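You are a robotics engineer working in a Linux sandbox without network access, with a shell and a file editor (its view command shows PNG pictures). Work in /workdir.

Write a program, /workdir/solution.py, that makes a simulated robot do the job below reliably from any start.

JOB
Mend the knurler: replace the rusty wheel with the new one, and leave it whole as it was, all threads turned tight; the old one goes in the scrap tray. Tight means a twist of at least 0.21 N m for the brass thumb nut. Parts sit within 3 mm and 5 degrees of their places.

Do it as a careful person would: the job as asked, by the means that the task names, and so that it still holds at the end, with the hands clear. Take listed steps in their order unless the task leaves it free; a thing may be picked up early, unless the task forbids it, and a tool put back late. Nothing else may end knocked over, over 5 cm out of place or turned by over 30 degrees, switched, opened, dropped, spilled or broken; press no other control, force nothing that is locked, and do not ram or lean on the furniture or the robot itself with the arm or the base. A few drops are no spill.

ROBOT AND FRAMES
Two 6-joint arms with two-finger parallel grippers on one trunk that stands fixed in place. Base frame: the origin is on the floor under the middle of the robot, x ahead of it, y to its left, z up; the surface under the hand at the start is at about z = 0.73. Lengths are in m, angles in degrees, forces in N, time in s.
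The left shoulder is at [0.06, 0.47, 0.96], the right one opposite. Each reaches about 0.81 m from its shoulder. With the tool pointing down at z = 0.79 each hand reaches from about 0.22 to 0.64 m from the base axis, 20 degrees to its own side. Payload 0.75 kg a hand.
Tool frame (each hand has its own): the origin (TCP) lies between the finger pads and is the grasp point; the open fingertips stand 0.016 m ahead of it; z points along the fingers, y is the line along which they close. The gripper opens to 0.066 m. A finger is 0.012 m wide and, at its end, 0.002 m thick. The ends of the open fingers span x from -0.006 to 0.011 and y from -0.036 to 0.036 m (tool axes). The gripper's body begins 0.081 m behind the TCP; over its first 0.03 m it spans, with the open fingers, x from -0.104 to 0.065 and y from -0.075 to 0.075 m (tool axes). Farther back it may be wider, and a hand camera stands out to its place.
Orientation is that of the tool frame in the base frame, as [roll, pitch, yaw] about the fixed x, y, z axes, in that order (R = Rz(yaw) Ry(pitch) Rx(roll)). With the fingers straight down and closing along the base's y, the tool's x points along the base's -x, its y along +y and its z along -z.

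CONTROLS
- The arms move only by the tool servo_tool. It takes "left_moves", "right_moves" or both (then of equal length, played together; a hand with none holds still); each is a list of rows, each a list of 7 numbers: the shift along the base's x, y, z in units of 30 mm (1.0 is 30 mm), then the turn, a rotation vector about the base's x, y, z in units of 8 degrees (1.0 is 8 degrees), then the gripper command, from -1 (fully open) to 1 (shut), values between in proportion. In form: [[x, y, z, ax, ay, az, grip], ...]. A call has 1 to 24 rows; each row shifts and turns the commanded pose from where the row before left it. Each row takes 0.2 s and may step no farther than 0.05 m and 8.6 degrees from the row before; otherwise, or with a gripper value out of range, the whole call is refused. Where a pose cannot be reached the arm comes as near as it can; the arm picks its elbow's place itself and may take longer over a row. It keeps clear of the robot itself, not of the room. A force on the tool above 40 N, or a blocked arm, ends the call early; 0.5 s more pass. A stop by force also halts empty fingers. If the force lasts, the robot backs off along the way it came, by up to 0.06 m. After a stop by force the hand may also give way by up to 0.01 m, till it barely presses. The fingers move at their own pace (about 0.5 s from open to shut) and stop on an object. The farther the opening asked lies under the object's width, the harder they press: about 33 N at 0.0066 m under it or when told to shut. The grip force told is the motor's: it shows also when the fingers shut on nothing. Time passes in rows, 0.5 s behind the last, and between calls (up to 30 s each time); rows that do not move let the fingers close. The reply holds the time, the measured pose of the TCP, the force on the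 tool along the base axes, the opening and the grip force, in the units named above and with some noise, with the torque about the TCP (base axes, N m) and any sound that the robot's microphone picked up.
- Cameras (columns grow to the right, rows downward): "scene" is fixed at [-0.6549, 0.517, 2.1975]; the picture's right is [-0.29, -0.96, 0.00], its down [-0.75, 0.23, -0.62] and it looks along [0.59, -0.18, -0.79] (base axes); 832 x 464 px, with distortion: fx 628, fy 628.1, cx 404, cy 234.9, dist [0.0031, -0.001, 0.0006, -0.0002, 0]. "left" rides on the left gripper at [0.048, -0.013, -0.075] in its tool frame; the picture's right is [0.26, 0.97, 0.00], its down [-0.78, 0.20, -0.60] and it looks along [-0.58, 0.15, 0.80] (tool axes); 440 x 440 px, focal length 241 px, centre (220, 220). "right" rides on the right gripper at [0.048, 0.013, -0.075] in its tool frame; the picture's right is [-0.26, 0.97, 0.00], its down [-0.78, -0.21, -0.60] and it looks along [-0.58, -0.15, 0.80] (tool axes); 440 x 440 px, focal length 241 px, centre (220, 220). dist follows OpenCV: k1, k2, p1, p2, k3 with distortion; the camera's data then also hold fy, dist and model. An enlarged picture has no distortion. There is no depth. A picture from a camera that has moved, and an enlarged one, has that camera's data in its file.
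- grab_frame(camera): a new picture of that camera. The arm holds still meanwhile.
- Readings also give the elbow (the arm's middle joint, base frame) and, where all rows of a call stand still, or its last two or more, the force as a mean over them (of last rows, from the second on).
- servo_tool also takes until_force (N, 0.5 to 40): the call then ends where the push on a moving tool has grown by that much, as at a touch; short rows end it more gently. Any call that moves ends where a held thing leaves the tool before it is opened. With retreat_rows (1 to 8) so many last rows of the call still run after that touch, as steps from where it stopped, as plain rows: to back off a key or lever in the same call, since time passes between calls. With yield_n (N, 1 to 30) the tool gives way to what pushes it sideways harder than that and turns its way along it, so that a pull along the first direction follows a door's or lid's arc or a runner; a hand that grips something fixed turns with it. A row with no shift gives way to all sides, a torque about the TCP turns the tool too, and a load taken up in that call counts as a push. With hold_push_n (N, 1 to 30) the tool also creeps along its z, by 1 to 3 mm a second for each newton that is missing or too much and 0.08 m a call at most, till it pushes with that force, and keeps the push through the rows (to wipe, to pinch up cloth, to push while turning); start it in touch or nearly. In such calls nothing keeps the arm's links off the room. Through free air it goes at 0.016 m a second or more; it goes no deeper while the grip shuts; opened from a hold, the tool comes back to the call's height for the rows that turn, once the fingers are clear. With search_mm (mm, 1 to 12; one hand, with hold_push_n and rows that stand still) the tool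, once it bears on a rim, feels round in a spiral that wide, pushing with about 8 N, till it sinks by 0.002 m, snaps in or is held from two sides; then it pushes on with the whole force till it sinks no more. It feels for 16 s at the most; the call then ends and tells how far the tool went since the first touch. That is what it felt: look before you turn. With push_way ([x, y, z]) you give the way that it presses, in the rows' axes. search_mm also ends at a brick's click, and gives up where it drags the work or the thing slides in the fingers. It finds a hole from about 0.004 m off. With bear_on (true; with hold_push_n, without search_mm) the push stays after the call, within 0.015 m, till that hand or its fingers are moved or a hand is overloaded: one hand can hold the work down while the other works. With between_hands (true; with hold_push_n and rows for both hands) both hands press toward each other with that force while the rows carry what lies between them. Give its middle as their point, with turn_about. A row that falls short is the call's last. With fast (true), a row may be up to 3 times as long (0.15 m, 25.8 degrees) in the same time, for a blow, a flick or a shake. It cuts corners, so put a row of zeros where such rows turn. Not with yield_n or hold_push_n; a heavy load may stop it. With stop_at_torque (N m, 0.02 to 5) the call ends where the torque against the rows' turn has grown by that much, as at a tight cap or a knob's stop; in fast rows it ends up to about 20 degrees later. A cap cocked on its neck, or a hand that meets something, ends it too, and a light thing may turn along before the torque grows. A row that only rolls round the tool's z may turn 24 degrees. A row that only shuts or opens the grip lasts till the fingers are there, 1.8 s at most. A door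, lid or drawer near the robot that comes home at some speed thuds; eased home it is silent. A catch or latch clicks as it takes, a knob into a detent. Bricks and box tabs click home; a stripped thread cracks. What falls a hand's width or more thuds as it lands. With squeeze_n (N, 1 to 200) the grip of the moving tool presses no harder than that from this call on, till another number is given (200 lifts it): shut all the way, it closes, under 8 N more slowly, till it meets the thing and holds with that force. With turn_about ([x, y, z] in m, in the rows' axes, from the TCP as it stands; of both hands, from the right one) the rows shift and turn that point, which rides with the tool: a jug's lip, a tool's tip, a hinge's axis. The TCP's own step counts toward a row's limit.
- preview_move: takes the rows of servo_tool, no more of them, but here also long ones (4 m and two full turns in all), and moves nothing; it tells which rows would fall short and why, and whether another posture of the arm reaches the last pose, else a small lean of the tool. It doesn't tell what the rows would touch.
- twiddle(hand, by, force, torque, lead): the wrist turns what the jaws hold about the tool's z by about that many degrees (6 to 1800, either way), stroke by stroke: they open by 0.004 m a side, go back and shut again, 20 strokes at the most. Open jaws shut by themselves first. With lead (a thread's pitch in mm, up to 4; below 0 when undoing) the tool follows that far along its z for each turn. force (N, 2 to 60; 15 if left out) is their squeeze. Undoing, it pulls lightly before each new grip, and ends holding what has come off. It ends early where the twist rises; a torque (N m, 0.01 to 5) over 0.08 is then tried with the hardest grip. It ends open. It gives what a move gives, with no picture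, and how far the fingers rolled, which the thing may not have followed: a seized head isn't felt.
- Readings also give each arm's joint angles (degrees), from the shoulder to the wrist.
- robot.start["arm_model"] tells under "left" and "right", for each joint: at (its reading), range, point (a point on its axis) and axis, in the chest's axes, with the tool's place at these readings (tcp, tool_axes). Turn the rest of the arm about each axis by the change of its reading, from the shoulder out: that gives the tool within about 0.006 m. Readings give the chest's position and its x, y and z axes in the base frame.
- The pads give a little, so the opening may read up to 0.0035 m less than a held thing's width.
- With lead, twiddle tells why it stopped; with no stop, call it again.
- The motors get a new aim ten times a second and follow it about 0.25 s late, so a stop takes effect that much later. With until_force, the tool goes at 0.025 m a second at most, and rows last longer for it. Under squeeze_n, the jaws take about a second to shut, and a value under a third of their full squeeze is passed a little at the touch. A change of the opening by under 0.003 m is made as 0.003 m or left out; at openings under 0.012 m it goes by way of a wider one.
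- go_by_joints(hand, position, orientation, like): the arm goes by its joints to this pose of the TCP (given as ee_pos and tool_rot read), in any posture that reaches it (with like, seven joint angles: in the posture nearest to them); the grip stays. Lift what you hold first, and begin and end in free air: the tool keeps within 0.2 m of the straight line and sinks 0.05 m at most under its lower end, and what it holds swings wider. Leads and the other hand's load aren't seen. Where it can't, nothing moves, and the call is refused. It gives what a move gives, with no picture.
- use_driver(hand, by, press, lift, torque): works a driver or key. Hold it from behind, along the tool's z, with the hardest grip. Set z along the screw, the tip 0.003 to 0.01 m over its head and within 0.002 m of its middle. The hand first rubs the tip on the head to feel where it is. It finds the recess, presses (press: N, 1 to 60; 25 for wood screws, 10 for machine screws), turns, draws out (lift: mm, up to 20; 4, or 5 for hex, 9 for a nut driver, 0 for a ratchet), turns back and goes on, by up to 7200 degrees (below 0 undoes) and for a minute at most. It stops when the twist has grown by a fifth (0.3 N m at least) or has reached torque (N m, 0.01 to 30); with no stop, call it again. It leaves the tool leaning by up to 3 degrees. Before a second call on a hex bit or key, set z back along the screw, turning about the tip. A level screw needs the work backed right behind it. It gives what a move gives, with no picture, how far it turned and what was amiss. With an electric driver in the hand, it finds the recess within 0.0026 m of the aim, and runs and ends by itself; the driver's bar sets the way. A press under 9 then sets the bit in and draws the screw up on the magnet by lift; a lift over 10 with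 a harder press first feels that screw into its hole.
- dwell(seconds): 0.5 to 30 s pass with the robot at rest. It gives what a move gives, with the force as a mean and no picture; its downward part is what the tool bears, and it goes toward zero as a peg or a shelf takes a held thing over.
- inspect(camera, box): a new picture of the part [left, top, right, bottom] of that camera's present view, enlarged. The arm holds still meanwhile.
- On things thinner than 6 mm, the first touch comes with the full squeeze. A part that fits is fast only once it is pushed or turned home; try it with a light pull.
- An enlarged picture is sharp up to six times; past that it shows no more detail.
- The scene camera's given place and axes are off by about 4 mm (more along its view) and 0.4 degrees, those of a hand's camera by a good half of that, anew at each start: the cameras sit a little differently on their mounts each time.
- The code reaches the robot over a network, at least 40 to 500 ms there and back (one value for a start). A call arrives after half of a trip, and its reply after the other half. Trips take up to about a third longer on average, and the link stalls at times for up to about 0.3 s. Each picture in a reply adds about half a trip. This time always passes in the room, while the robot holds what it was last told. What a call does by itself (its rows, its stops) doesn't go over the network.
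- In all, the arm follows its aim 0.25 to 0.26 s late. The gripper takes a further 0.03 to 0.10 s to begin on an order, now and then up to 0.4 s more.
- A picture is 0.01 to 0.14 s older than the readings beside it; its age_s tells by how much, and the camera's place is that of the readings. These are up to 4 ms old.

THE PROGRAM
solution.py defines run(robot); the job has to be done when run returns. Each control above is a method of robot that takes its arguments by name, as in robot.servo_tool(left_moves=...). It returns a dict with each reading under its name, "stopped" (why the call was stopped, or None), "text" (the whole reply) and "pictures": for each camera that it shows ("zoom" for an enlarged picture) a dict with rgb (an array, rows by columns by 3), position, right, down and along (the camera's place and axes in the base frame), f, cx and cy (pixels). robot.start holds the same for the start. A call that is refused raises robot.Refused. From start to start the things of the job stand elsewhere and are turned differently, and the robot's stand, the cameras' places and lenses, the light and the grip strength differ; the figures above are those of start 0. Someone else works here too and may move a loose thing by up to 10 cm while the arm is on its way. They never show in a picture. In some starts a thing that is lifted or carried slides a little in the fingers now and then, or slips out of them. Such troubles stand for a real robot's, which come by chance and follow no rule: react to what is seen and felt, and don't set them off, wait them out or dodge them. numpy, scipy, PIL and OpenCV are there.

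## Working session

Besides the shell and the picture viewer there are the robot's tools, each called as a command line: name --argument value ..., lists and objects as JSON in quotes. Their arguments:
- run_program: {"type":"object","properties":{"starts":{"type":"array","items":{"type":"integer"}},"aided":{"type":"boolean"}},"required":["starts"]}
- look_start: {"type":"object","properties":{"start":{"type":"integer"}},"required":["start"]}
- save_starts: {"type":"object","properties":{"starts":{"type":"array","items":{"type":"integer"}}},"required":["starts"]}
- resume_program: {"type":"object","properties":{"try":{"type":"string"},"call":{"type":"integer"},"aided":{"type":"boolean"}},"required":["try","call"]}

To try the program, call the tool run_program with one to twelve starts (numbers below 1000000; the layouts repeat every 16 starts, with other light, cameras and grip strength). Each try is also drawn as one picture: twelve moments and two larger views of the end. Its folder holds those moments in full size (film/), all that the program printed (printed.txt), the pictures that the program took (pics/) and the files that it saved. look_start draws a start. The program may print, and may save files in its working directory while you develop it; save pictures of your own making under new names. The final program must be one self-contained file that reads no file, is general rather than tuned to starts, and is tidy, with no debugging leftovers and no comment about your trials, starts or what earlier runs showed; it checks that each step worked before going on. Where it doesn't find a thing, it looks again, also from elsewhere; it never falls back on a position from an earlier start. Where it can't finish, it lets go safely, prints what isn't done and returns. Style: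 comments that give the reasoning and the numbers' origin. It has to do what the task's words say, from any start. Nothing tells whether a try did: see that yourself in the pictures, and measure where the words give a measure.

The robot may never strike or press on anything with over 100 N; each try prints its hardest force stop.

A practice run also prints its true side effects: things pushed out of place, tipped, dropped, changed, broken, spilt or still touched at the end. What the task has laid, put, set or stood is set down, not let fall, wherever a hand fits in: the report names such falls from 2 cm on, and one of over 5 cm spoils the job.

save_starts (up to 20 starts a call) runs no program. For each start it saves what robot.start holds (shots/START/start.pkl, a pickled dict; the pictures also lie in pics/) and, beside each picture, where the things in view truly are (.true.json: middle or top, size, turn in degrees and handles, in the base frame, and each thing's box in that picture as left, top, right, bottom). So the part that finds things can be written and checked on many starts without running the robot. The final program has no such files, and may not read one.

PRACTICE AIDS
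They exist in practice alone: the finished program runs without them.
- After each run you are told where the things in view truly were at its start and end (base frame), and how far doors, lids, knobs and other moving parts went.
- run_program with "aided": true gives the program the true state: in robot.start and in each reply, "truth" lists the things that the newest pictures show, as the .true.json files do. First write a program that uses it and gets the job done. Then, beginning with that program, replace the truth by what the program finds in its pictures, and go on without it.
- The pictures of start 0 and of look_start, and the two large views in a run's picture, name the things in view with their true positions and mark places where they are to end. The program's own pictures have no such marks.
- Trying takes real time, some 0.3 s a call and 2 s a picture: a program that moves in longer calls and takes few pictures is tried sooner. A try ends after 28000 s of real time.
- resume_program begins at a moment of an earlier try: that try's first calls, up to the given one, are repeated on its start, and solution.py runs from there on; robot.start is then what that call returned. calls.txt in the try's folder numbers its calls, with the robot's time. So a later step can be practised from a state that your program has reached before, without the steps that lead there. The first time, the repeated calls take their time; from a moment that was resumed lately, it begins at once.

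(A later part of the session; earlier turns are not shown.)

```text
truly, at the end (base frame, m): new wheel middle [0.377, -0.015, 0.769], turned 45.0 degrees; yellow bridge middle [0.377, -0.014, 0.786], turned -90.0 degrees; brass thumb nut middle [0.377, 0.043, 0.799], turned -123.0 degrees; brass thumb nut middle [0.377, -0.073, 0.799], turned -54.0 degrees; rusty wheel middle [0.335, -0.201, 0.745], turned -74.0 degrees; scrap tray top [0.337, -0.202, 0.734], turned 74.0 degrees; sample box right front ear middle [0.256, 0.38, 0.731], turned to -0.0 degrees (shut 90.0, open 0.0); sample box right side middle [0.358, 0.38, 0.731], turned to 0.0 degrees (shut 90.0, open 0.0); sample box front wall middle [0.258, 0.5, 0.731], turned to -0.0 degrees (shut 90.0, open 0.0); stirrers middle [0.262, 0.29, 0.738], turned -6.0 degrees; sample box wall top middle [0.231, 0.5, 0.731], turned to -0.0 degrees (shut 90.0, open 0.0); sample box inner wall middle [0.205, 0.5, 0.731], turned to 0.0 degrees (shut 90.0, open 0.0); sample box middle [0.358, 0.5, 0.731], turned -90.0 degrees; black lids middle [0.387, 0.29, 0.738], turned -90.0 degrees; blue plug middle [0.405, -0.494, 0.737], turned 180.0 degrees; red plug middle [0.445, -0.458, 0.737], turned 180.0 degrees
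truly, parts that move: sample box right side turns from 90 (shut) to 0 (open) degrees: 0 at the start, 0 to 0 on the way, 0 at the end; sample box right back ear turns from 90 (shut) to 0 (open) degrees: 0 at the start, 0 to 0 on the way, 0 at the end; sample box right front ear turns from 90 (shut) to 0 (open) degrees: -0 at the start, -0 to -0 on the way, -0 at the end; sample box right lid wing turns from 90 (shut) to 0 (open) degrees: 0 at the start, 0 to 0 on the way, 0 at the end; sample box back wall turns from 90 (shut) to 0 (open) degrees: -0 at the start, -0 to -0 on the way, -0 at the end; sample box front wall turns from 90 (shut) to 0 (open) degrees: -0 at the start, -0 to -0 on the way, -0 at the end; sample box wall top turns from 90 (shut) to 0 (open) degrees: -0 at the start, -0 to -0 on the way, -0 at the end; sample box inner wall turns from 90 (shut) to 0 (open) degrees: 0 at the start, 0 to 0 on the way, 0 at the end

start 429: the program ran to its end; ended at 597 s after 329 calls; force stops 0; side effects: none; picture: runs/060_start429/film.png
truly, at the start (base frame, m): bronze bush middle [0.427, -0.065, 0.751], turned -90.0 degrees; new wheel middle [0.453, 0.098, 0.741], turned -112.0 degrees; yellow bridge middle [0.427, -0.065, 0.786], turned -90.0 degrees; brass thumb nut middle [0.427, -0.007, 0.799], turned -90.0 degrees; brass thumb nut middle [0.427, -0.123, 0.799], turned -90.0 degrees; rusty wheel middle [0.427, -0.065, 0.769], turned -90.0 degrees; scrap tray top [0.434, -0.211, 0.734], turned -88.0 degrees; stirrers middle [0.312, 0.24, 0.738], turned -6.0 degrees; black lids middle [0.437, 0.24, 0.738], turned -90.0 degrees; scrap tray middle [0.434, -0.211, 0.745], turned 92.0 degrees; sample box right front ear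 middle [0.306, 0.33, 0.731], turned to -0.0 degrees (shut 90.0, open 0.0); sample box right side middle [0.408, 0.33, 0.731], turned to 0.0 degrees (shut 90.0, open 0.0); sample box right back ear middle [0.508, 0.33, 0.731], turned to 0.0 degrees (shut 90.0, open 0.0); leaflet middle [0.683, -0.046, 0.863], turned -86.0 degrees; sample box front wall middle [0.308, 0.45, 0.731], turned to -0.0 degrees (shut 90.0, open 0.0); sample box wall top middle [0.281, 0.45, 0.731], turned to -0.0 degrees (shut 90.0, open 0.0)
truly, at the end (base frame, m): bronze bush middle [0.427, -0.065, 0.751], turned -90.0 degrees; new wheel middle [0.427, -0.065, 0.769], turned -20.0 degrees; yellow bridge middle [0.427, -0.065, 0.786], turned -90.0 degrees; brass thumb nut middle [0.427, -0.007, 0.799], turned -58.0 degrees; brass thumb nut middle [0.427, -0.123, 0.799], turned -162.0 degrees; rusty wheel middle [0.444, -0.207, 0.745], turned -44.0 degrees; scrap tray top [0.434, -0.211, 0.734], turned -88.0 degrees; sample box wall top middle [0.281, 0.45, 0.731], turned to -0.0 degrees (shut 90.0, open 0.0); sample box inner wall middle [0.255, 0.45, 0.731], turned to 0.0 degrees (shut 90.0, open 0.0); sample box front wall middle [0.308, 0.45, 0.731], turned to -0.0 degrees (shut 90.0, open 0.0); sample box right front ear middle [0.306, 0.33, 0.731], turned to -0.0 degrees (shut 90.0, open 0.0); sample box middle [0.408, 0.45, 0.731], turned -90.0 degrees; sample box right side middle [0.408, 0.33, 0.731], turned to 0.0 degrees (shut 90.0, open 0.0); stirrers middle [0.312, 0.24, 0.738], turned -6.0 degrees; sample box left front ear middle [0.306, 0.57, 0.731], turned to -0.0 degrees (shut 90.0, open 0.0); sample box left side middle [0.408, 0.57, 0.731], turned to 0.0 degrees (shut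 90.0, open 0.0)
truly, parts that move: sample box right front ear turns from 90 (shut) to 0 (open) degrees: -0 at the start, -0 to -0 on the way, -0 at the end; sample box right side turns from 90 (shut) to 0 (open) degrees: 0 at the start, 0 to 0 on the way, 0 at the end; sample box right back ear turns from 90 (shut) to 0 (open) degrees: 0 at the start, 0 to 0 on the way, 0 at the end; sample box front wall turns from 90 (shut) to 0 (open) degrees: -0 at the start, -0 to -0 on the way, -0 at the end; sample box wall top turns from 90 (shut) to 0 (open) degrees: -0 at the start, -0 to -0 on the way, -0 at the end; sample box inner wall turns from 90 (shut) to 0 (open) degrees: 0 at the start, 0 to 0 on the way, 0 at the end; sample box left front ear turns from 90 (shut) to 0 (open) degrees: -0 at the start, -0 to -0 on the way, -0 at the end; sample box left side turns from 90 (shut) to 0 (open) degrees: 0 at the start, 0 to 0 on the way, 0 at the end

start 430: the program ran to its end; ended at 646 s after 344 calls; force stops 0; side effects: none; picture: runs/060_start430/film.png
truly, at the start (base frame, m): new wheel middle [0.5, 0.023, 0.741], turned -63.0 degrees; yellow bridge middle [0.427, 0.035, 0.786], turned -90.0 degrees; brass thumb nut middle [0.427, 0.093, 0.799], turned -90.0 degrees; brass thumb nut middle [0.427, -0.023, 0.799], turned -90.0 degrees; rusty wheel middle [0.427, 0.035, 0.769], turned -90.0 degrees; scrap tray top [0.43, -0.135, 0.734], turned 81.0 degrees; stirrers middle [0.312, 0.34, 0.738], turned -6.0 degrees; black lids middle [0.437, 0.34, 0.738], turned -90.0 degrees; scrap tray middle [0.43, -0.135, 0.745], turned -99.0 degrees; sample box right side middle [0.408, 0.43, 0.731], turned to 0.0 degrees (shut 90.0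, open 0.0); sample box right front ear middle [0.306, 0.43, 0.731], turned to -0.0 degrees (shut 90.0, open 0.0); leaflet middle [0.657, 0.021, 0.863], turned -94.0 degrees; sample box right back ear middle [0.508, 0.43, 0.731], turned to 0.0 degrees (shut 90.0, open 0.0); sample box right lid wing middle [0.607, 0.44, 0.731], turned to 0.0 degrees (shut 90.0, open 0.0); sample box middle [0.408, 0.55, 0.731], turned -90.0 degrees
truly, at the end (base frame, m): new wheel middle [0.427, 0.035, 0.769], turned 151.0 degrees; yellow bridge middle [0.427, 0.035, 0.786], turned -90.0 degrees; brass thumb nut middle [0.427, 0.093, 0.799], turned -137.0 degrees; brass thumb nut middle [0.427, -0.023, 0.799], turned -5.0 degrees; rusty wheel middle [0.43, -0.133, 0.745], turned -75.0 degrees; scrap tray top [0.43, -0.134, 0.734], turned 81.0 degrees; stirrers middle [0.312, 0.34, 0.738], turned -6.0 degrees; sample box right front ear middle [0.306, 0.43, 0.731], turned to -0.0 degrees (shut 90.0, open 0.0); sample box right side middle [0.408, 0.43, 0.731], turned to 0.0 degrees (shut 90.0, open 0.0); sample box wall top middle [0.281, 0.55, 0.731], turned to -0.0 degrees (shut 90.0, open 0.0); sample box inner wall middle [0.255, 0.55, 0.731], turned to 0.0 degrees (shut 90.0, open 0.0); black lids middle [0.437, 0.34, 0.738], turned -90.0 degrees; sample box front wall middle [0.308, 0.55, 0.731], turned to -0.0 degrees (shut 90.0, open 0.0); blue plug middle [0.455, -0.444, 0.737], turned 180.0 degrees; sample box middle [0.408, 0.55, 0.731], turned -90.0 degrees; red plug middle [0.495, -0.408, 0.737], turned 180.0 degrees
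truly, parts that move: sample box right side turns from 90 (shut) to 0 (open) degrees: 0 at the start, 0 to 0 on the way, 0 at the end; sample box right front ear turns from 90 (shut) to 0 (open) degrees: -0 at the start, -0 to -0 on the way, -0 at the end; sample box right back ear turns from 90 (shut) to 0 (open) degrees: 0 at the start, 0 to 0 on the way, 0 at the end; sample box right lid wing turns from 90 (shut) to 0 (open) degrees: 0 at the start, 0 to 0 on the way, 0 at the end; sample box wall top turns from 90 (shut) to 0 (open) degrees: -0 at the start, -0 to -0 on the way, -0 at the end; sample box inner wall turns from 90 (shut) to 0 (open) degrees: 0 at the start, 0 to 0 on the way, 0 at the end; sample box front wall turns from 90 (shut) to 0 (open) degrees: -0 at the start, -0 to -0 on the way, -0 at the end; sample box back wall turns from 90 (shut) to 0 (open) degrees: -0 at the start, -0 to -0 on the way, -0 at the end

start 431: the program ran to its end; ended at 644 s after 327 calls; force stops 0; side effects: none; picture: runs/060_start431/film.png
truly, at the start (base frame, m): new wheel middle [0.345, 0.153, 0.741], turned 38.0 degrees; yellow bridge middle [0.427, 0.035, 0.786], turned -90.0 degrees; brass thumb nut middle [0.427, 0.093, 0.799], turned -90.0 degrees; brass thumb nut middle [0.427, -0.023, 0.799], turned -90.0 degrees; rusty wheel middle [0.427, 0.035, 0.769], turned -90.0 degrees; scrap tray top [0.389, -0.131, 0.734], turned 99.0 degrees; scrap tray middle [0.389, -0.131, 0.745], turned -81.0 degrees; leaflet middle [0.582, 0.144, 0.863], turned -90.0 degrees; stirrers middle [0.312, 0.34, 0.738], turned -6.0 degrees; black lids middle [0.437, 0.34, 0.738], turned -90.0 degrees; sample box right front ear middle [0.306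, 0.43, 0.731], turned to -0.0 degrees (shut 90.0, open 0.0); sample box right side middle [0.408, 0.43, 0.731], turned to 0.0 degrees (shut 90.0, open 0.0)
truly, at the end (base frame, m): new wheel middle [0.427, 0.035, 0.769], turned 51.0 degrees; yellow bridge middle [0.427, 0.035, 0.786], turned -90.0 degrees; brass thumb nut middle [0.427, 0.093, 0.799], turned -136.0 degrees; brass thumb nut middle [0.427, -0.023, 0.799], turned -67.0 degrees; rusty wheel middle [0.382, -0.132, 0.745], turned -11.0 degrees; scrap tray top [0.389, -0.131, 0.734], turned 99.0 degrees; sample box right front ear middle [0.306, 0.43, 0.731], turned to -0.0 degrees (shut 90.0, open 0.0); stirrers middle [0.312, 0.34, 0.738], turned -6.0 degrees; sample box right side middle [0.408, 0.43, 0.731], turned to 0.0 degrees (shut 90.0, open 0.0); sample box wall top middle [0.281, 0.55, 0.731], turned to -0.0 degrees (shut 90.0, open 0.0); sample box inner wall middle [0.255, 0.55, 0.731], turned to 0.0 degrees (shut 90.0, open 0.0); sample box front wall middle [0.308, 0.55, 0.731], turned to -0.0 degrees (shut 90.0, open 0.0); black lids middle [0.437, 0.34, 0.738], turned -90.0 degrees; blue plug middle [0.455, -0.444, 0.737], turned 180.0 degrees; sample box middle [0.408, 0.55, 0.731], turned -90.0 degrees; red plug middle [0.495, -0.408, 0.737], turned 180.0 degrees
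truly, parts that move: sample box right front ear turns from 90 (shut) to 0 (open) degrees: -0 at the start, -0 to -0 on the way, -0 at the end; sample box right side turns from 90 (shut) to 0 (open) degrees: 0 at the start, 0 to 0 on the way, 0 at the end; sample box wall top turns from 90 (shut) to 0 (open) degrees: -0 at the start, -0 to -0 on the way, -0 at the end; sample box inner wall turns from 90 (shut) to 0 (open) degrees: 0 at the start, 0 to 0 on the way, 0 at the end; sample box front wall turns from 90 (shut) to 0 (open) degrees: -0 at the start, -0 to -0 on the way, -0 at the end; sample box right back ear turns from 90 (shut) to 0 (open) degrees: 0 at the start, 0 to 0 on the way, 0 at the end; sample box right lid wing turns from 90 (shut) to 0 (open) degrees: 0 at the start, 0 to 0 on the way, 0 at the end
Trying again: the new wheel no longer lies as it did

start 432: the program ran to its end; ended at 615 s after 338 calls; force stops 0; side effects: none; picture: runs/060_start432/film.png
truly, at the start (base frame, m): new wheel middle [0.239, 0.137, 0.741], turned -37.0 degrees; yellow bridge middle [0.277, 0.256, 0.786], turned -45.0 degrees; brass thumb nut middle [0.236, 0.297, 0.799], turned -45.0 degrees; brass thumb nut middle [0.318, 0.215, 0.799], turned -45.0 degrees; rusty wheel middle [0.277, 0.256, 0.769], turned -45.0 degrees; scrap tray top [0.386, 0.087, 0.734], turned 129.0 degrees; leaflet middle [0.439, 0.491, 0.863], turned -55.0 degrees; scrap tray middle [0.386, 0.087, 0.745], turned -51.0 degrees; red plug middle [0.639, -0.009, 0.737], turned -135.0 degrees; blue plug middle [0.636, -0.063, 0.737], turned -135.0 degrees; sample box right lid wing middle [0.118, 0.669, 0.731], turned to 0.0 degrees (shut 90.0, open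 0.0)
truly, at the end (base frame, m): new wheel middle [0.277, 0.256, 0.769], turned -83.0 degrees; yellow bridge middle [0.277, 0.256, 0.786], turned -45.0 degrees; brass thumb nut middle [0.236, 0.297, 0.799], turned -50.0 degrees; brass thumb nut middle [0.318, 0.215, 0.799], turned -141.0 degrees; rusty wheel middle [0.393, 0.084, 0.745], turned -61.0 degrees; scrap tray top [0.387, 0.087, 0.734], turned 129.0 degrees; leaflet middle [0.439, 0.491, 0.863], turned -55.0 degrees; sample box right lid wing middle [0.118, 0.669, 0.731], turned to 0.0 degrees (shut 90.0, open 0.0); scrap tray middle [0.387, 0.087, 0.745], turned -51.0 degrees
truly, parts that move: sample box right lid wing turns from 90 (shut) to 0 (open) degrees: 0 at the start, 0 to 0 on the way, 0 at the end
Trying again: the left hand was stopped: stopped in row 7 (left hand): the held thing left the tool; the commanded pose is now the measured one
Trying again: the left hand was stopped: stopped in row 6 (left hand): the held thing left the tool; the commanded pose is now the measured one

start 433: the program ran to its end; ended at 592 s after 293 calls; force stops 0; side effects: none; picture: runs/060_start433/film.png
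truly, at the start (base frame, m): new wheel middle [0.286, 0.094, 0.741], turned -63.0 degrees; yellow bridge middle [0.377, 0.035, 0.786], turned -90.0 degrees; brass thumb nut middle [0.377, 0.093, 0.799], turned -90.0 degrees; brass thumb nut middle [0.377, -0.023, 0.799], turned -90.0 degrees; rusty wheel middle [0.377, 0.035, 0.769], turned -90.0 degrees; scrap tray top [0.359, -0.128, 0.734], turned 77.0 degrees; scrap tray middle [0.359, -0.128, 0.745], turned -103.0 degrees; black lids middle [0.387, 0.34, 0.738], turned -90.0 degrees; stirrers middle [0.262, 0.34, 0.738], turned -6.0 degrees; sample box right side middle [0.358, 0.43, 0.731], turned to 0.0 degrees (shut 90.0, open 0.0); sample box right back ear middle [0.458, 0.43, 0.731], turned to 0.0 degrees (shut 90.0, open 0.0); sample box right front ear middle [0.256, 0.43, 0.731], turned to -0.0 degrees (shut 90.0, open 0.0); leaflet middle [0.672, 0.069, 0.863], turned -71.0 degrees; sample box right lid wing middle [0.556, 0.44, 0.731], turned to 0.0 degrees (shut 90.0, open 0.0); red plug middle [0.445, -0.408, 0.737], turned 180.0 degrees; sample box middle [0.358, 0.55, 0.731], turned -90.0 degrees
truly, at the end (base frame, m): new wheel middle [0.377, 0.035, 0.769], turned -46.0 degrees; yellow bridge middle [0.377, 0.035, 0.786], turned -90.0 degrees; brass thumb nut middle [0.377, 0.093, 0.799], turned -121.0 degrees; brass thumb nut middle [0.377, -0.023, 0.799], turned -53.0 degrees; rusty wheel middle [0.361, -0.126, 0.745], turned -75.0 degrees; scrap tray top [0.359, -0.128, 0.734], turned 77.0 degrees; stirrers middle [0.262, 0.34, 0.738], turned -6.0 degrees; sample box right front ear middle [0.256, 0.43, 0.731], turned to -0.0 degrees (shut 90.0, open 0.0); sample box right side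 middle [0.358, 0.43, 0.731], turned to 0.0 degrees (shut 90.0, open 0.0); black lids middle [0.387, 0.34, 0.738], turned -90.0 degrees; blue plug middle [0.405, -0.444, 0.737], turned 180.0 degrees; sample box front wall middle [0.258, 0.55, 0.731], turned to -0.0 degrees (shut 90.0, open 0.0); red plug middle [0.445, -0.408, 0.737], turned 180.0 degrees; sample box middle [0.358, 0.55, 0.731], turned -90.0 degrees; sample box right back ear middle [0.458, 0.43, 0.731], turned to 0.0 degrees (shut 90.0, open 0.0); black plug middle [0.485, -0.444, 0.737], turned 180.0 degrees
truly, parts that move: sample box right side turns from 90 (shut) to 0 (open) degrees: 0 at the start, 0 to 0 on the way, 0 at the end; sample box right back ear turns from 90 (shut) to 0 (open) degrees: 0 at the start, 0 to 0 on the way, 0 at the end; sample box right front ear turns from 90 (shut) to 0 (open) degrees: -0 at the start, -0 to -0 on the way, -0 at the end; sample box right lid wing turns from 90 (shut) to 0 (open) degrees: 0 at the start, 0 to 0 on the way, 0 at the end; sample box front wall turns from 90 (shut) to 0 (open) degrees: -0 at the start, -0 to -0 on the way, -0 at the end; sample box back wall turns from 90 (shut) to 0 (open) degrees: -0 at the start, -0 to -0 on the way, -0 at the end; sample box left side turns from 90 (shut) to 0 (open) degrees: 0 at the start, 0 to 0 on the way, 0 at the end

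start 434: the program ran to its end; ended at 646 s after 328 calls; force stops 0; side effects: none; picture: runs/060_start434/film.png
truly, at the start (base frame, m): new wheel middle [0.418, 0.199, 0.741], turned 180.0 degrees; yellow bridge middle [0.427, 0.035, 0.786], turned -90.0 degrees; brass thumb nut middle [0.427, 0.093, 0.799], turned -90.0 degrees; brass thumb nut middle [0.427, -0.023, 0.799], turned -90.0 degrees; rusty wheel middle [0.427, 0.035, 0.769], turned -90.0 degrees; scrap tray top [0.348, -0.128, 0.734], turned -168.0 degrees; black lids middle [0.437, 0.34, 0.738], turned -90.0 degrees; stirrers middle [0.312, 0.34, 0.738], turned -6.0 degrees; scrap tray middle [0.348, -0.128, 0.745], turned 12.0 degrees; sample box right side middle [0.408, 0.43, 0.731], turned to 0.0 degrees (shut 90.0, open 0.0); sample box right front ear middle [0.306, 0.43, 0.731], turned to -0.0 degrees (shut 90.0, open 0.0); sample box right back ear middle [0.508, 0.43, 0.731], turned to 0.0 degrees (shut 90.0, open 0.0); leaflet middle [0.698, -0.007, 0.863], turned -94.0 degrees; sample box right lid wing middle [0.607, 0.44, 0.731], turned to 0.0 degrees (shut 90.0, open 0.0); sample box middle [0.408, 0.55, 0.731], turned -90.0 degrees; sample box front wall middle [0.308, 0.55, 0.731], turned to -0.0 degrees (shut 90.0, open 0.0)
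truly, at the end (base frame, m): new wheel middle [0.427, 0.035, 0.769], turned 165.0 degrees; yellow bridge middle [0.427, 0.035, 0.786], turned -90.0 degrees; brass thumb nut middle [0.427, 0.093, 0.799], turned -136.0 degrees; brass thumb nut middle [0.427, -0.023, 0.799], turned -50.0 degrees; rusty wheel middle [0.352, -0.128, 0.745], turned -133.0 degrees; scrap tray top [0.348, -0.128, 0.734], turned -168.0 degrees; stirrers middle [0.312, 0.34, 0.738], turned -6.0 degrees; sample box right front ear middle [0.306, 0.43, 0.731], turned to -0.0 degrees (shut 90.0, open 0.0); sample box right side middle [0.408, 0.43, 0.731], turned to 0.0 degrees (shut 90.0, open 0.0); sample box inner wall middle [0.255, 0.55, 0.731], turned to 0.0 degrees (shut 90.0, open 0.0); sample box wall top middle [0.281, 0.55, 0.731], turned to -0.0 degrees (shut 90.0, open 0.0); sample box front wall middle [0.308, 0.55, 0.731], turned to -0.0 degrees (shut 90.0, open 0.0); black lids middle [0.437, 0.34, 0.738], turned -90.0 degrees; blue plug middle [0.455, -0.444, 0.737], turned 180.0 degrees; sample box middle [0.408, 0.55, 0.731], turned -90.0 degrees; red plug middle [0.495, -0.408, 0.737], turned 180.0 degrees
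truly, parts that move: sample box right side turns from 90 (shut) to 0 (open) degrees: 0 at the start, 0 to 0 on the way, 0 at the end; sample box right front ear turns from 90 (shut) to 0 (open) degrees: -0 at the start, -0 to -0 on the way, -0 at the end; sample box right back ear turns from 90 (shut) to 0 (open) degrees: 0 at the start, 0 to 0 on the way, 0 at the end; sample box right lid wing turns from 90 (shut) to 0 (open) degrees: 0 at the start, 0 to 0 on the way, 0 at the end; sample box front wall turns from 90 (shut) to 0 (open) degrees: -0 at the start, -0 to -0 on the way, -0 at the end; sample box inner wall turns from 90 (shut) to 0 (open) degrees: 0 at the start, 0 to 0 on the way, 0 at the end; sample box wall top turns from 90 (shut) to 0 (open) degrees: -0 at the start, -0 to -0 on the way, -0 at the end
Trying again: a thumb nut no longer lies as it did

start 435: the program ran to its end; ended at 601 s after 319 calls; force stops 0; side effects: none; picture: runs/060_start435/film.png
truly, at the start (base frame, m): new wheel middle [0.357, 0.152, 0.741], turned -170.0 degrees; yellow bridge middle [0.377, -0.065, 0.786], turned -90.0 degrees; brass thumb nut middle [0.377, -0.007, 0.799], turned -90.0 degrees; brass thumb nut middle [0.377, -0.123, 0.799], turned -90.0 degrees; rusty wheel middle [0.377, -0.065, 0.769], turned -90.0 degrees; scrap tray top [0.378, -0.241, 0.734], turned 76.0 degrees; black lids middle [0.387, 0.24, 0.738], turned -90.0 degrees; stirrers middle [0.262, 0.24, 0.738], turned -6.0 degrees; scrap tray middle [0.378, -0.241, 0.745], turned -104.0 degrees; leaflet middle [0.628, -0.066, 0.863], turned -87.0 degrees; sample box right side middle [0.358, 0.33, 0.731], turned to 0.0 degrees (shut 90.0, open 0.0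); sample box right front ear middle [0.256, 0.33, 0.731], turned to -0.0 degrees (shut 90.0, open 0.0); sample box right back ear middle [0.458, 0.33, 0.731], turned to 0.0 degrees (shut 90.0, open 0.0); sample box right lid wing middle [0.556, 0.34, 0.731], turned to 0.0 degrees (shut 90.0, open 0.0); red plug middle [0.445, -0.508, 0.737], turned 180.0 degrees; sample box middle [0.358, 0.45, 0.731], turned -90.0 degrees
truly, at the end (base frame, m): new wheel middle [0.377, -0.065, 0.769], turned 179.0 degrees; yellow bridge middle [0.377, -0.064, 0.786], turned -90.0 degrees; brass thumb nut middle [0.377, -0.007, 0.799], turned -156.0 degrees; brass thumb nut middle [0.377, -0.123, 0.799], turned -44.0 degrees; rusty wheel middle [0.379, -0.241, 0.745], turned -91.0 degrees; scrap tray top [0.378, -0.241, 0.734], turned 76.0 degrees; sample box front wall middle [0.258, 0.45, 0.731], turned to -0.0 degrees (shut 90.0, open 0.0); sample box wall top middle [0.231, 0.45, 0.731], turned to -0.0 degrees (shut 90.0, open 0.0); sample box right front ear middle [0.256, 0.33, 0.731], turned to -0.0 degrees (shut 90.0, open 0.0); sample box inner wall middle [0.205, 0.45, 0.731], turned to 0.0 degrees (shut 90.0, open 0.0); sample box middle [0.358, 0.45, 0.731], turned -90.0 degrees; sample box right side middle [0.358, 0.33, 0.731], turned to 0.0 degrees (shut 90.0, open 0.0); stirrers middle [0.262, 0.24, 0.738], turned -6.0 degrees; scrap tray middle [0.378, -0.241, 0.745], turned -104.0 degrees; sample box left side middle [0.358, 0.57, 0.731], turned to 0.0 degrees (shut 90.0, open 0.0); blue plug middle [0.405, -0.544, 0.737], turned 180.0 degrees
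truly, parts that move: sample box right side turns from 90 (shut) to 0 (open) degrees: 0 at the start, 0 to 0 on the way, 0 at the end; sample box right front ear turns from 90 (shut) to 0 (open) degrees: -0 at the start, -0 to -0 on the way, -0 at the end; sample box right back ear turns from 90 (shut) to 0 (open) degrees: 0 at the start, 0 to 0 on the way, 0 at the end; sample box right lid wing turns from 90 (shut) to 0 (open) degrees: 0 at the start, 0 to 0 on the way, 0 at the end; sample box front wall turns from 90 (shut) to 0 (open) degrees: -0 at the start, -0 to -0 on the way, -0 at the end; sample box wall top turns from 90 (shut) to 0 (open) degrees: -0 at the start, -0 to -0 on the way, -0 at the end; sample box inner wall turns from 90 (shut) to 0 (open) degrees: 0 at the start, 0 to 0 on the way, 0 at the end; sample box left front ear turns from 90 (shut) to 0 (open) degrees: -0 at the start, -0 to -0 on the way, -0 at the end
Trying again: a thumb nut no longer lies as it did

start 436: the program ran to its end; ended at 743 s after 348 calls; force stops 0; side effects: none; picture: runs/060_start436/film.png
truly, at the start (base frame, m): new wheel middle [0.367, 0.176, 0.741], turned -91.0 degrees; yellow bridge middle [0.377, -0.015, 0.786], turned -90.0 degrees; brass thumb nut middle [0.377, 0.043, 0.799], turned -90.0 degrees; brass thumb nut middle [0.377, -0.073, 0.799], turned -90.0 degrees; rusty wheel middle [0.377, -0.015, 0.769], turned -90.0 degrees; scrap tray top [0.338, -0.191, 0.734], turned 60.0 degrees; scrap tray middle [0.338, -0.191, 0.745], turned -120.0 degrees; stirrers middle [0.262, 0.29, 0.738], turned -6.0 degrees; leaflet middle [0.625, 0.0, 0.863], turned -94.0 degrees; red plug middle [0.445, -0.458, 0.737],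 turned 180.0 degrees; black lids middle [0.387, 0.29, 0.738], turned -90.0 degrees; blue plug middle [0.405, -0.494, 0.737], turned 180.0 degrees; sample box right front ear middle [0.256, 0.38, 0.731], turned to -0.0 degrees (shut 90.0, open 0.0); sample box right side middle [0.358, 0.38, 0.731], turned to 0.0 degrees (shut 90.0, open 0.0)
truly, at the end (base frame, m): new wheel middle [0.377, -0.015, 0.769], turned -106.0 degrees; yellow bridge middle [0.377, -0.015, 0.786], turned -90.0 degrees; brass thumb nut middle [0.377, 0.043, 0.799], turned -117.0 degrees; brass thumb nut middle [0.377, -0.073, 0.799], turned -65.0 degrees; rusty wheel middle [0.337, -0.192, 0.745], turned -92.0 degrees; scrap tray top [0.338, -0.191, 0.734], turned 60.0 degrees; sample box right front ear middle [0.256, 0.38, 0.731], turned to -0.0 degrees (shut 90.0, open 0.0); stirrers middle [0.262, 0.29, 0.738], turned -6.0 degrees; sample box right side middle [0.358, 0.38, 0.731], turned to 0.0 degrees (shut 90.0, open 0.0); sample box front wall middle [0.258, 0.5, 0.731], turned to -0.0 degrees (shut 90.0, open 0.0); sample box wall top middle [0.231, 0.5, 0.731], turned to -0.0 degrees (shut 90.0, open 0.0); sample box inner wall middle [0.205, 0.5, 0.731], turned to 0.0 degrees (shut 90.0, open 0.0); sample box middle [0.358, 0.5, 0.731], turned -90.0 degrees; black lids middle [0.387, 0.29, 0.738], turned -90.0 degrees; blue plug middle [0.405, -0.494, 0.737], turned 180.0 degrees; red plug middle [0.445, -0.458, 0.737], turned 180.0 degrees
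truly, parts that move: sample box right front ear turns from 90 (shut) to 0 (open) degrees: -0 at the start, -0 to -0 on the way, -0 at the end; sample box right side turns from 90 (shut) to 0 (open) degrees: 0 at the start, 0 to 0 on the way, 0 at the end; sample box front wall turns from 90 (shut) to 0 (open) degrees: -0 at the start, -0 to -0 on the way, -0 at the end; sample box wall top turns from 90 (shut) to 0 (open) degrees: -0 at the start, -0 to -0 on the way, -0 at the end; sample box inner wall turns from 90 (shut) to 0 (open) degrees: 0 at the start, 0 to 0 on the way, 0 at the end; sample box right back ear turns from 90 (shut) to 0 (open) degrees: 0 at the start, 0 to 0 on the way, 0 at the end; sample box right lid wing turns from 90 (shut) to 0 (open) degrees: 0 at the start, 0 to 0 on the way, 0 at the end; sample box back wall turns from 90 (shut) to 0 (open) degrees: -0 at the start, -0 to -0 on the way, -0 at the end
Trying again: a thumb nut did not catch its thread
```

View /workdir/runs/060_start426/film.png

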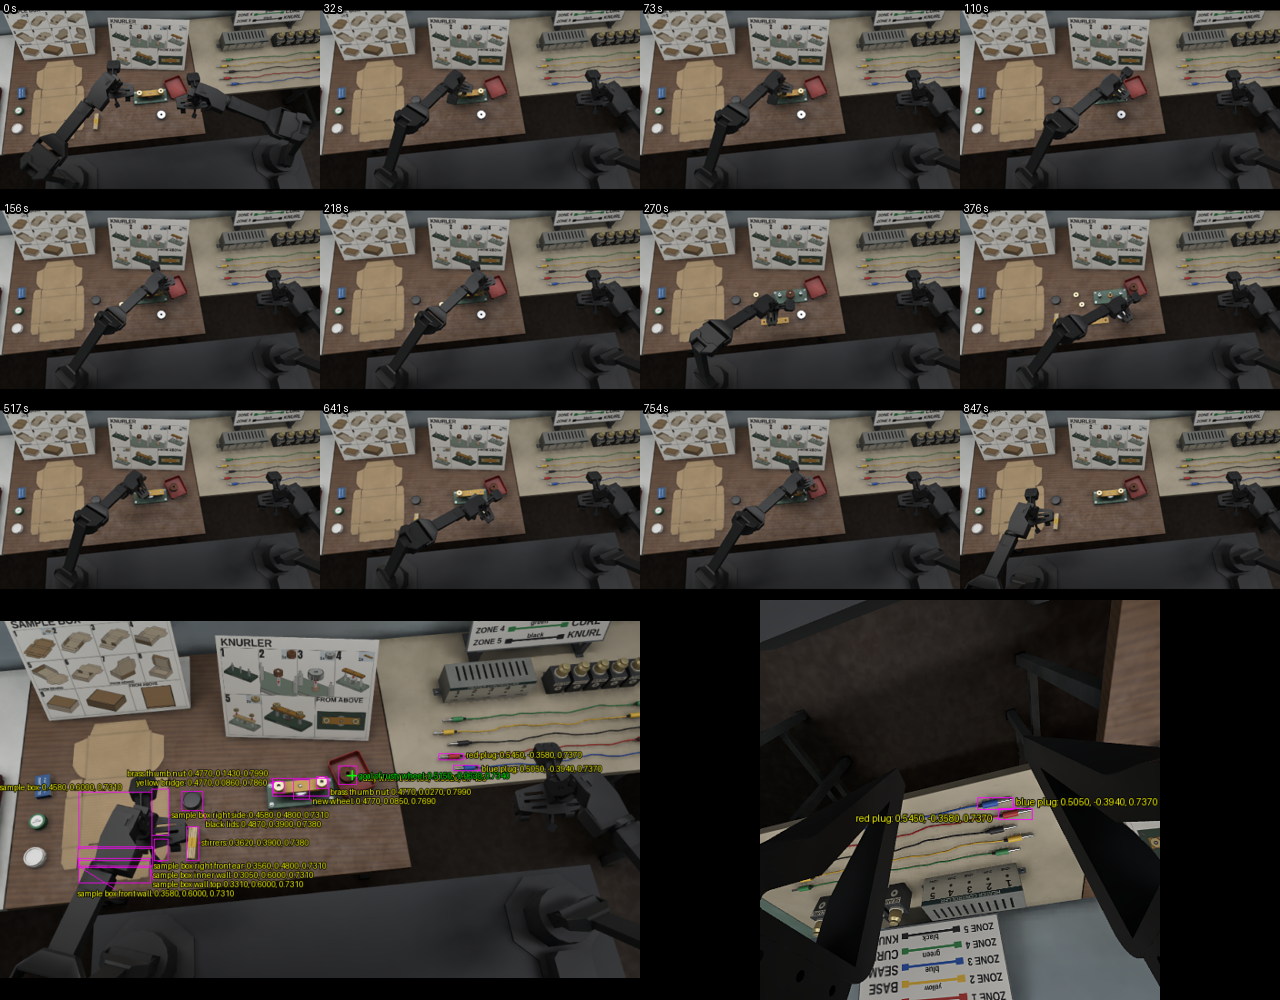

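```bash
cd /workdir; for s in 425 426 427 428 429 430 431 432 433 434 435 436; do echo "== $s"; cat runs/060_start$s/printed.txt | cut -c1-150; done; ls runs/060_start426; ls runs/060_start426/film
```

```text
== 425
== 426
Trying again: the rusty wheel no longer lies as it did
Trying again: the left hand was stopped: stopped in row 9 (left hand): the held thing left the tool; the commanded pose is now the measured one
Trying again: the left hand was stopped: stopped in row 9 (left hand): the held thing left the tool; the commanded pose is now the measured one
Trying again: a thumb nut did not catch its thread
Trying again: the left hand was stopped: stopped in row 1 (left hand): the held thing left the tool; the commanded pose is now the measured one
== 427
Trying again: a thumb nut has left the fingers
Trying again: a thumb nut could not be lined up
== 428
== 429
== 430
== 431
Trying again: the new wheel no longer lies as it did
== 432
Trying again: the left hand was stopped: stopped in row 7 (left hand): the held thing left the tool; the commanded pose is now the measured one
Trying again: the left hand was stopped: stopped in row 6 (left hand): the held thing left the tool; the commanded pose is now the measured one
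== 433
== 434
Trying again: a thumb nut no longer lies as it did
== 435
Trying again: a thumb nut no longer lies as it did
== 436
Trying again: a thumb nut did not catch its thread
calls.txt
film
film.png
pics
printed.txt
solution.py
00_0s.png
01_32s.png
02_73s.png
03_110s.png
04_156s.png
05_218s.png
06_270s.png
07_376s.png
08_517s.png
09_641s.png
10_754s.png
11_847s.png
```

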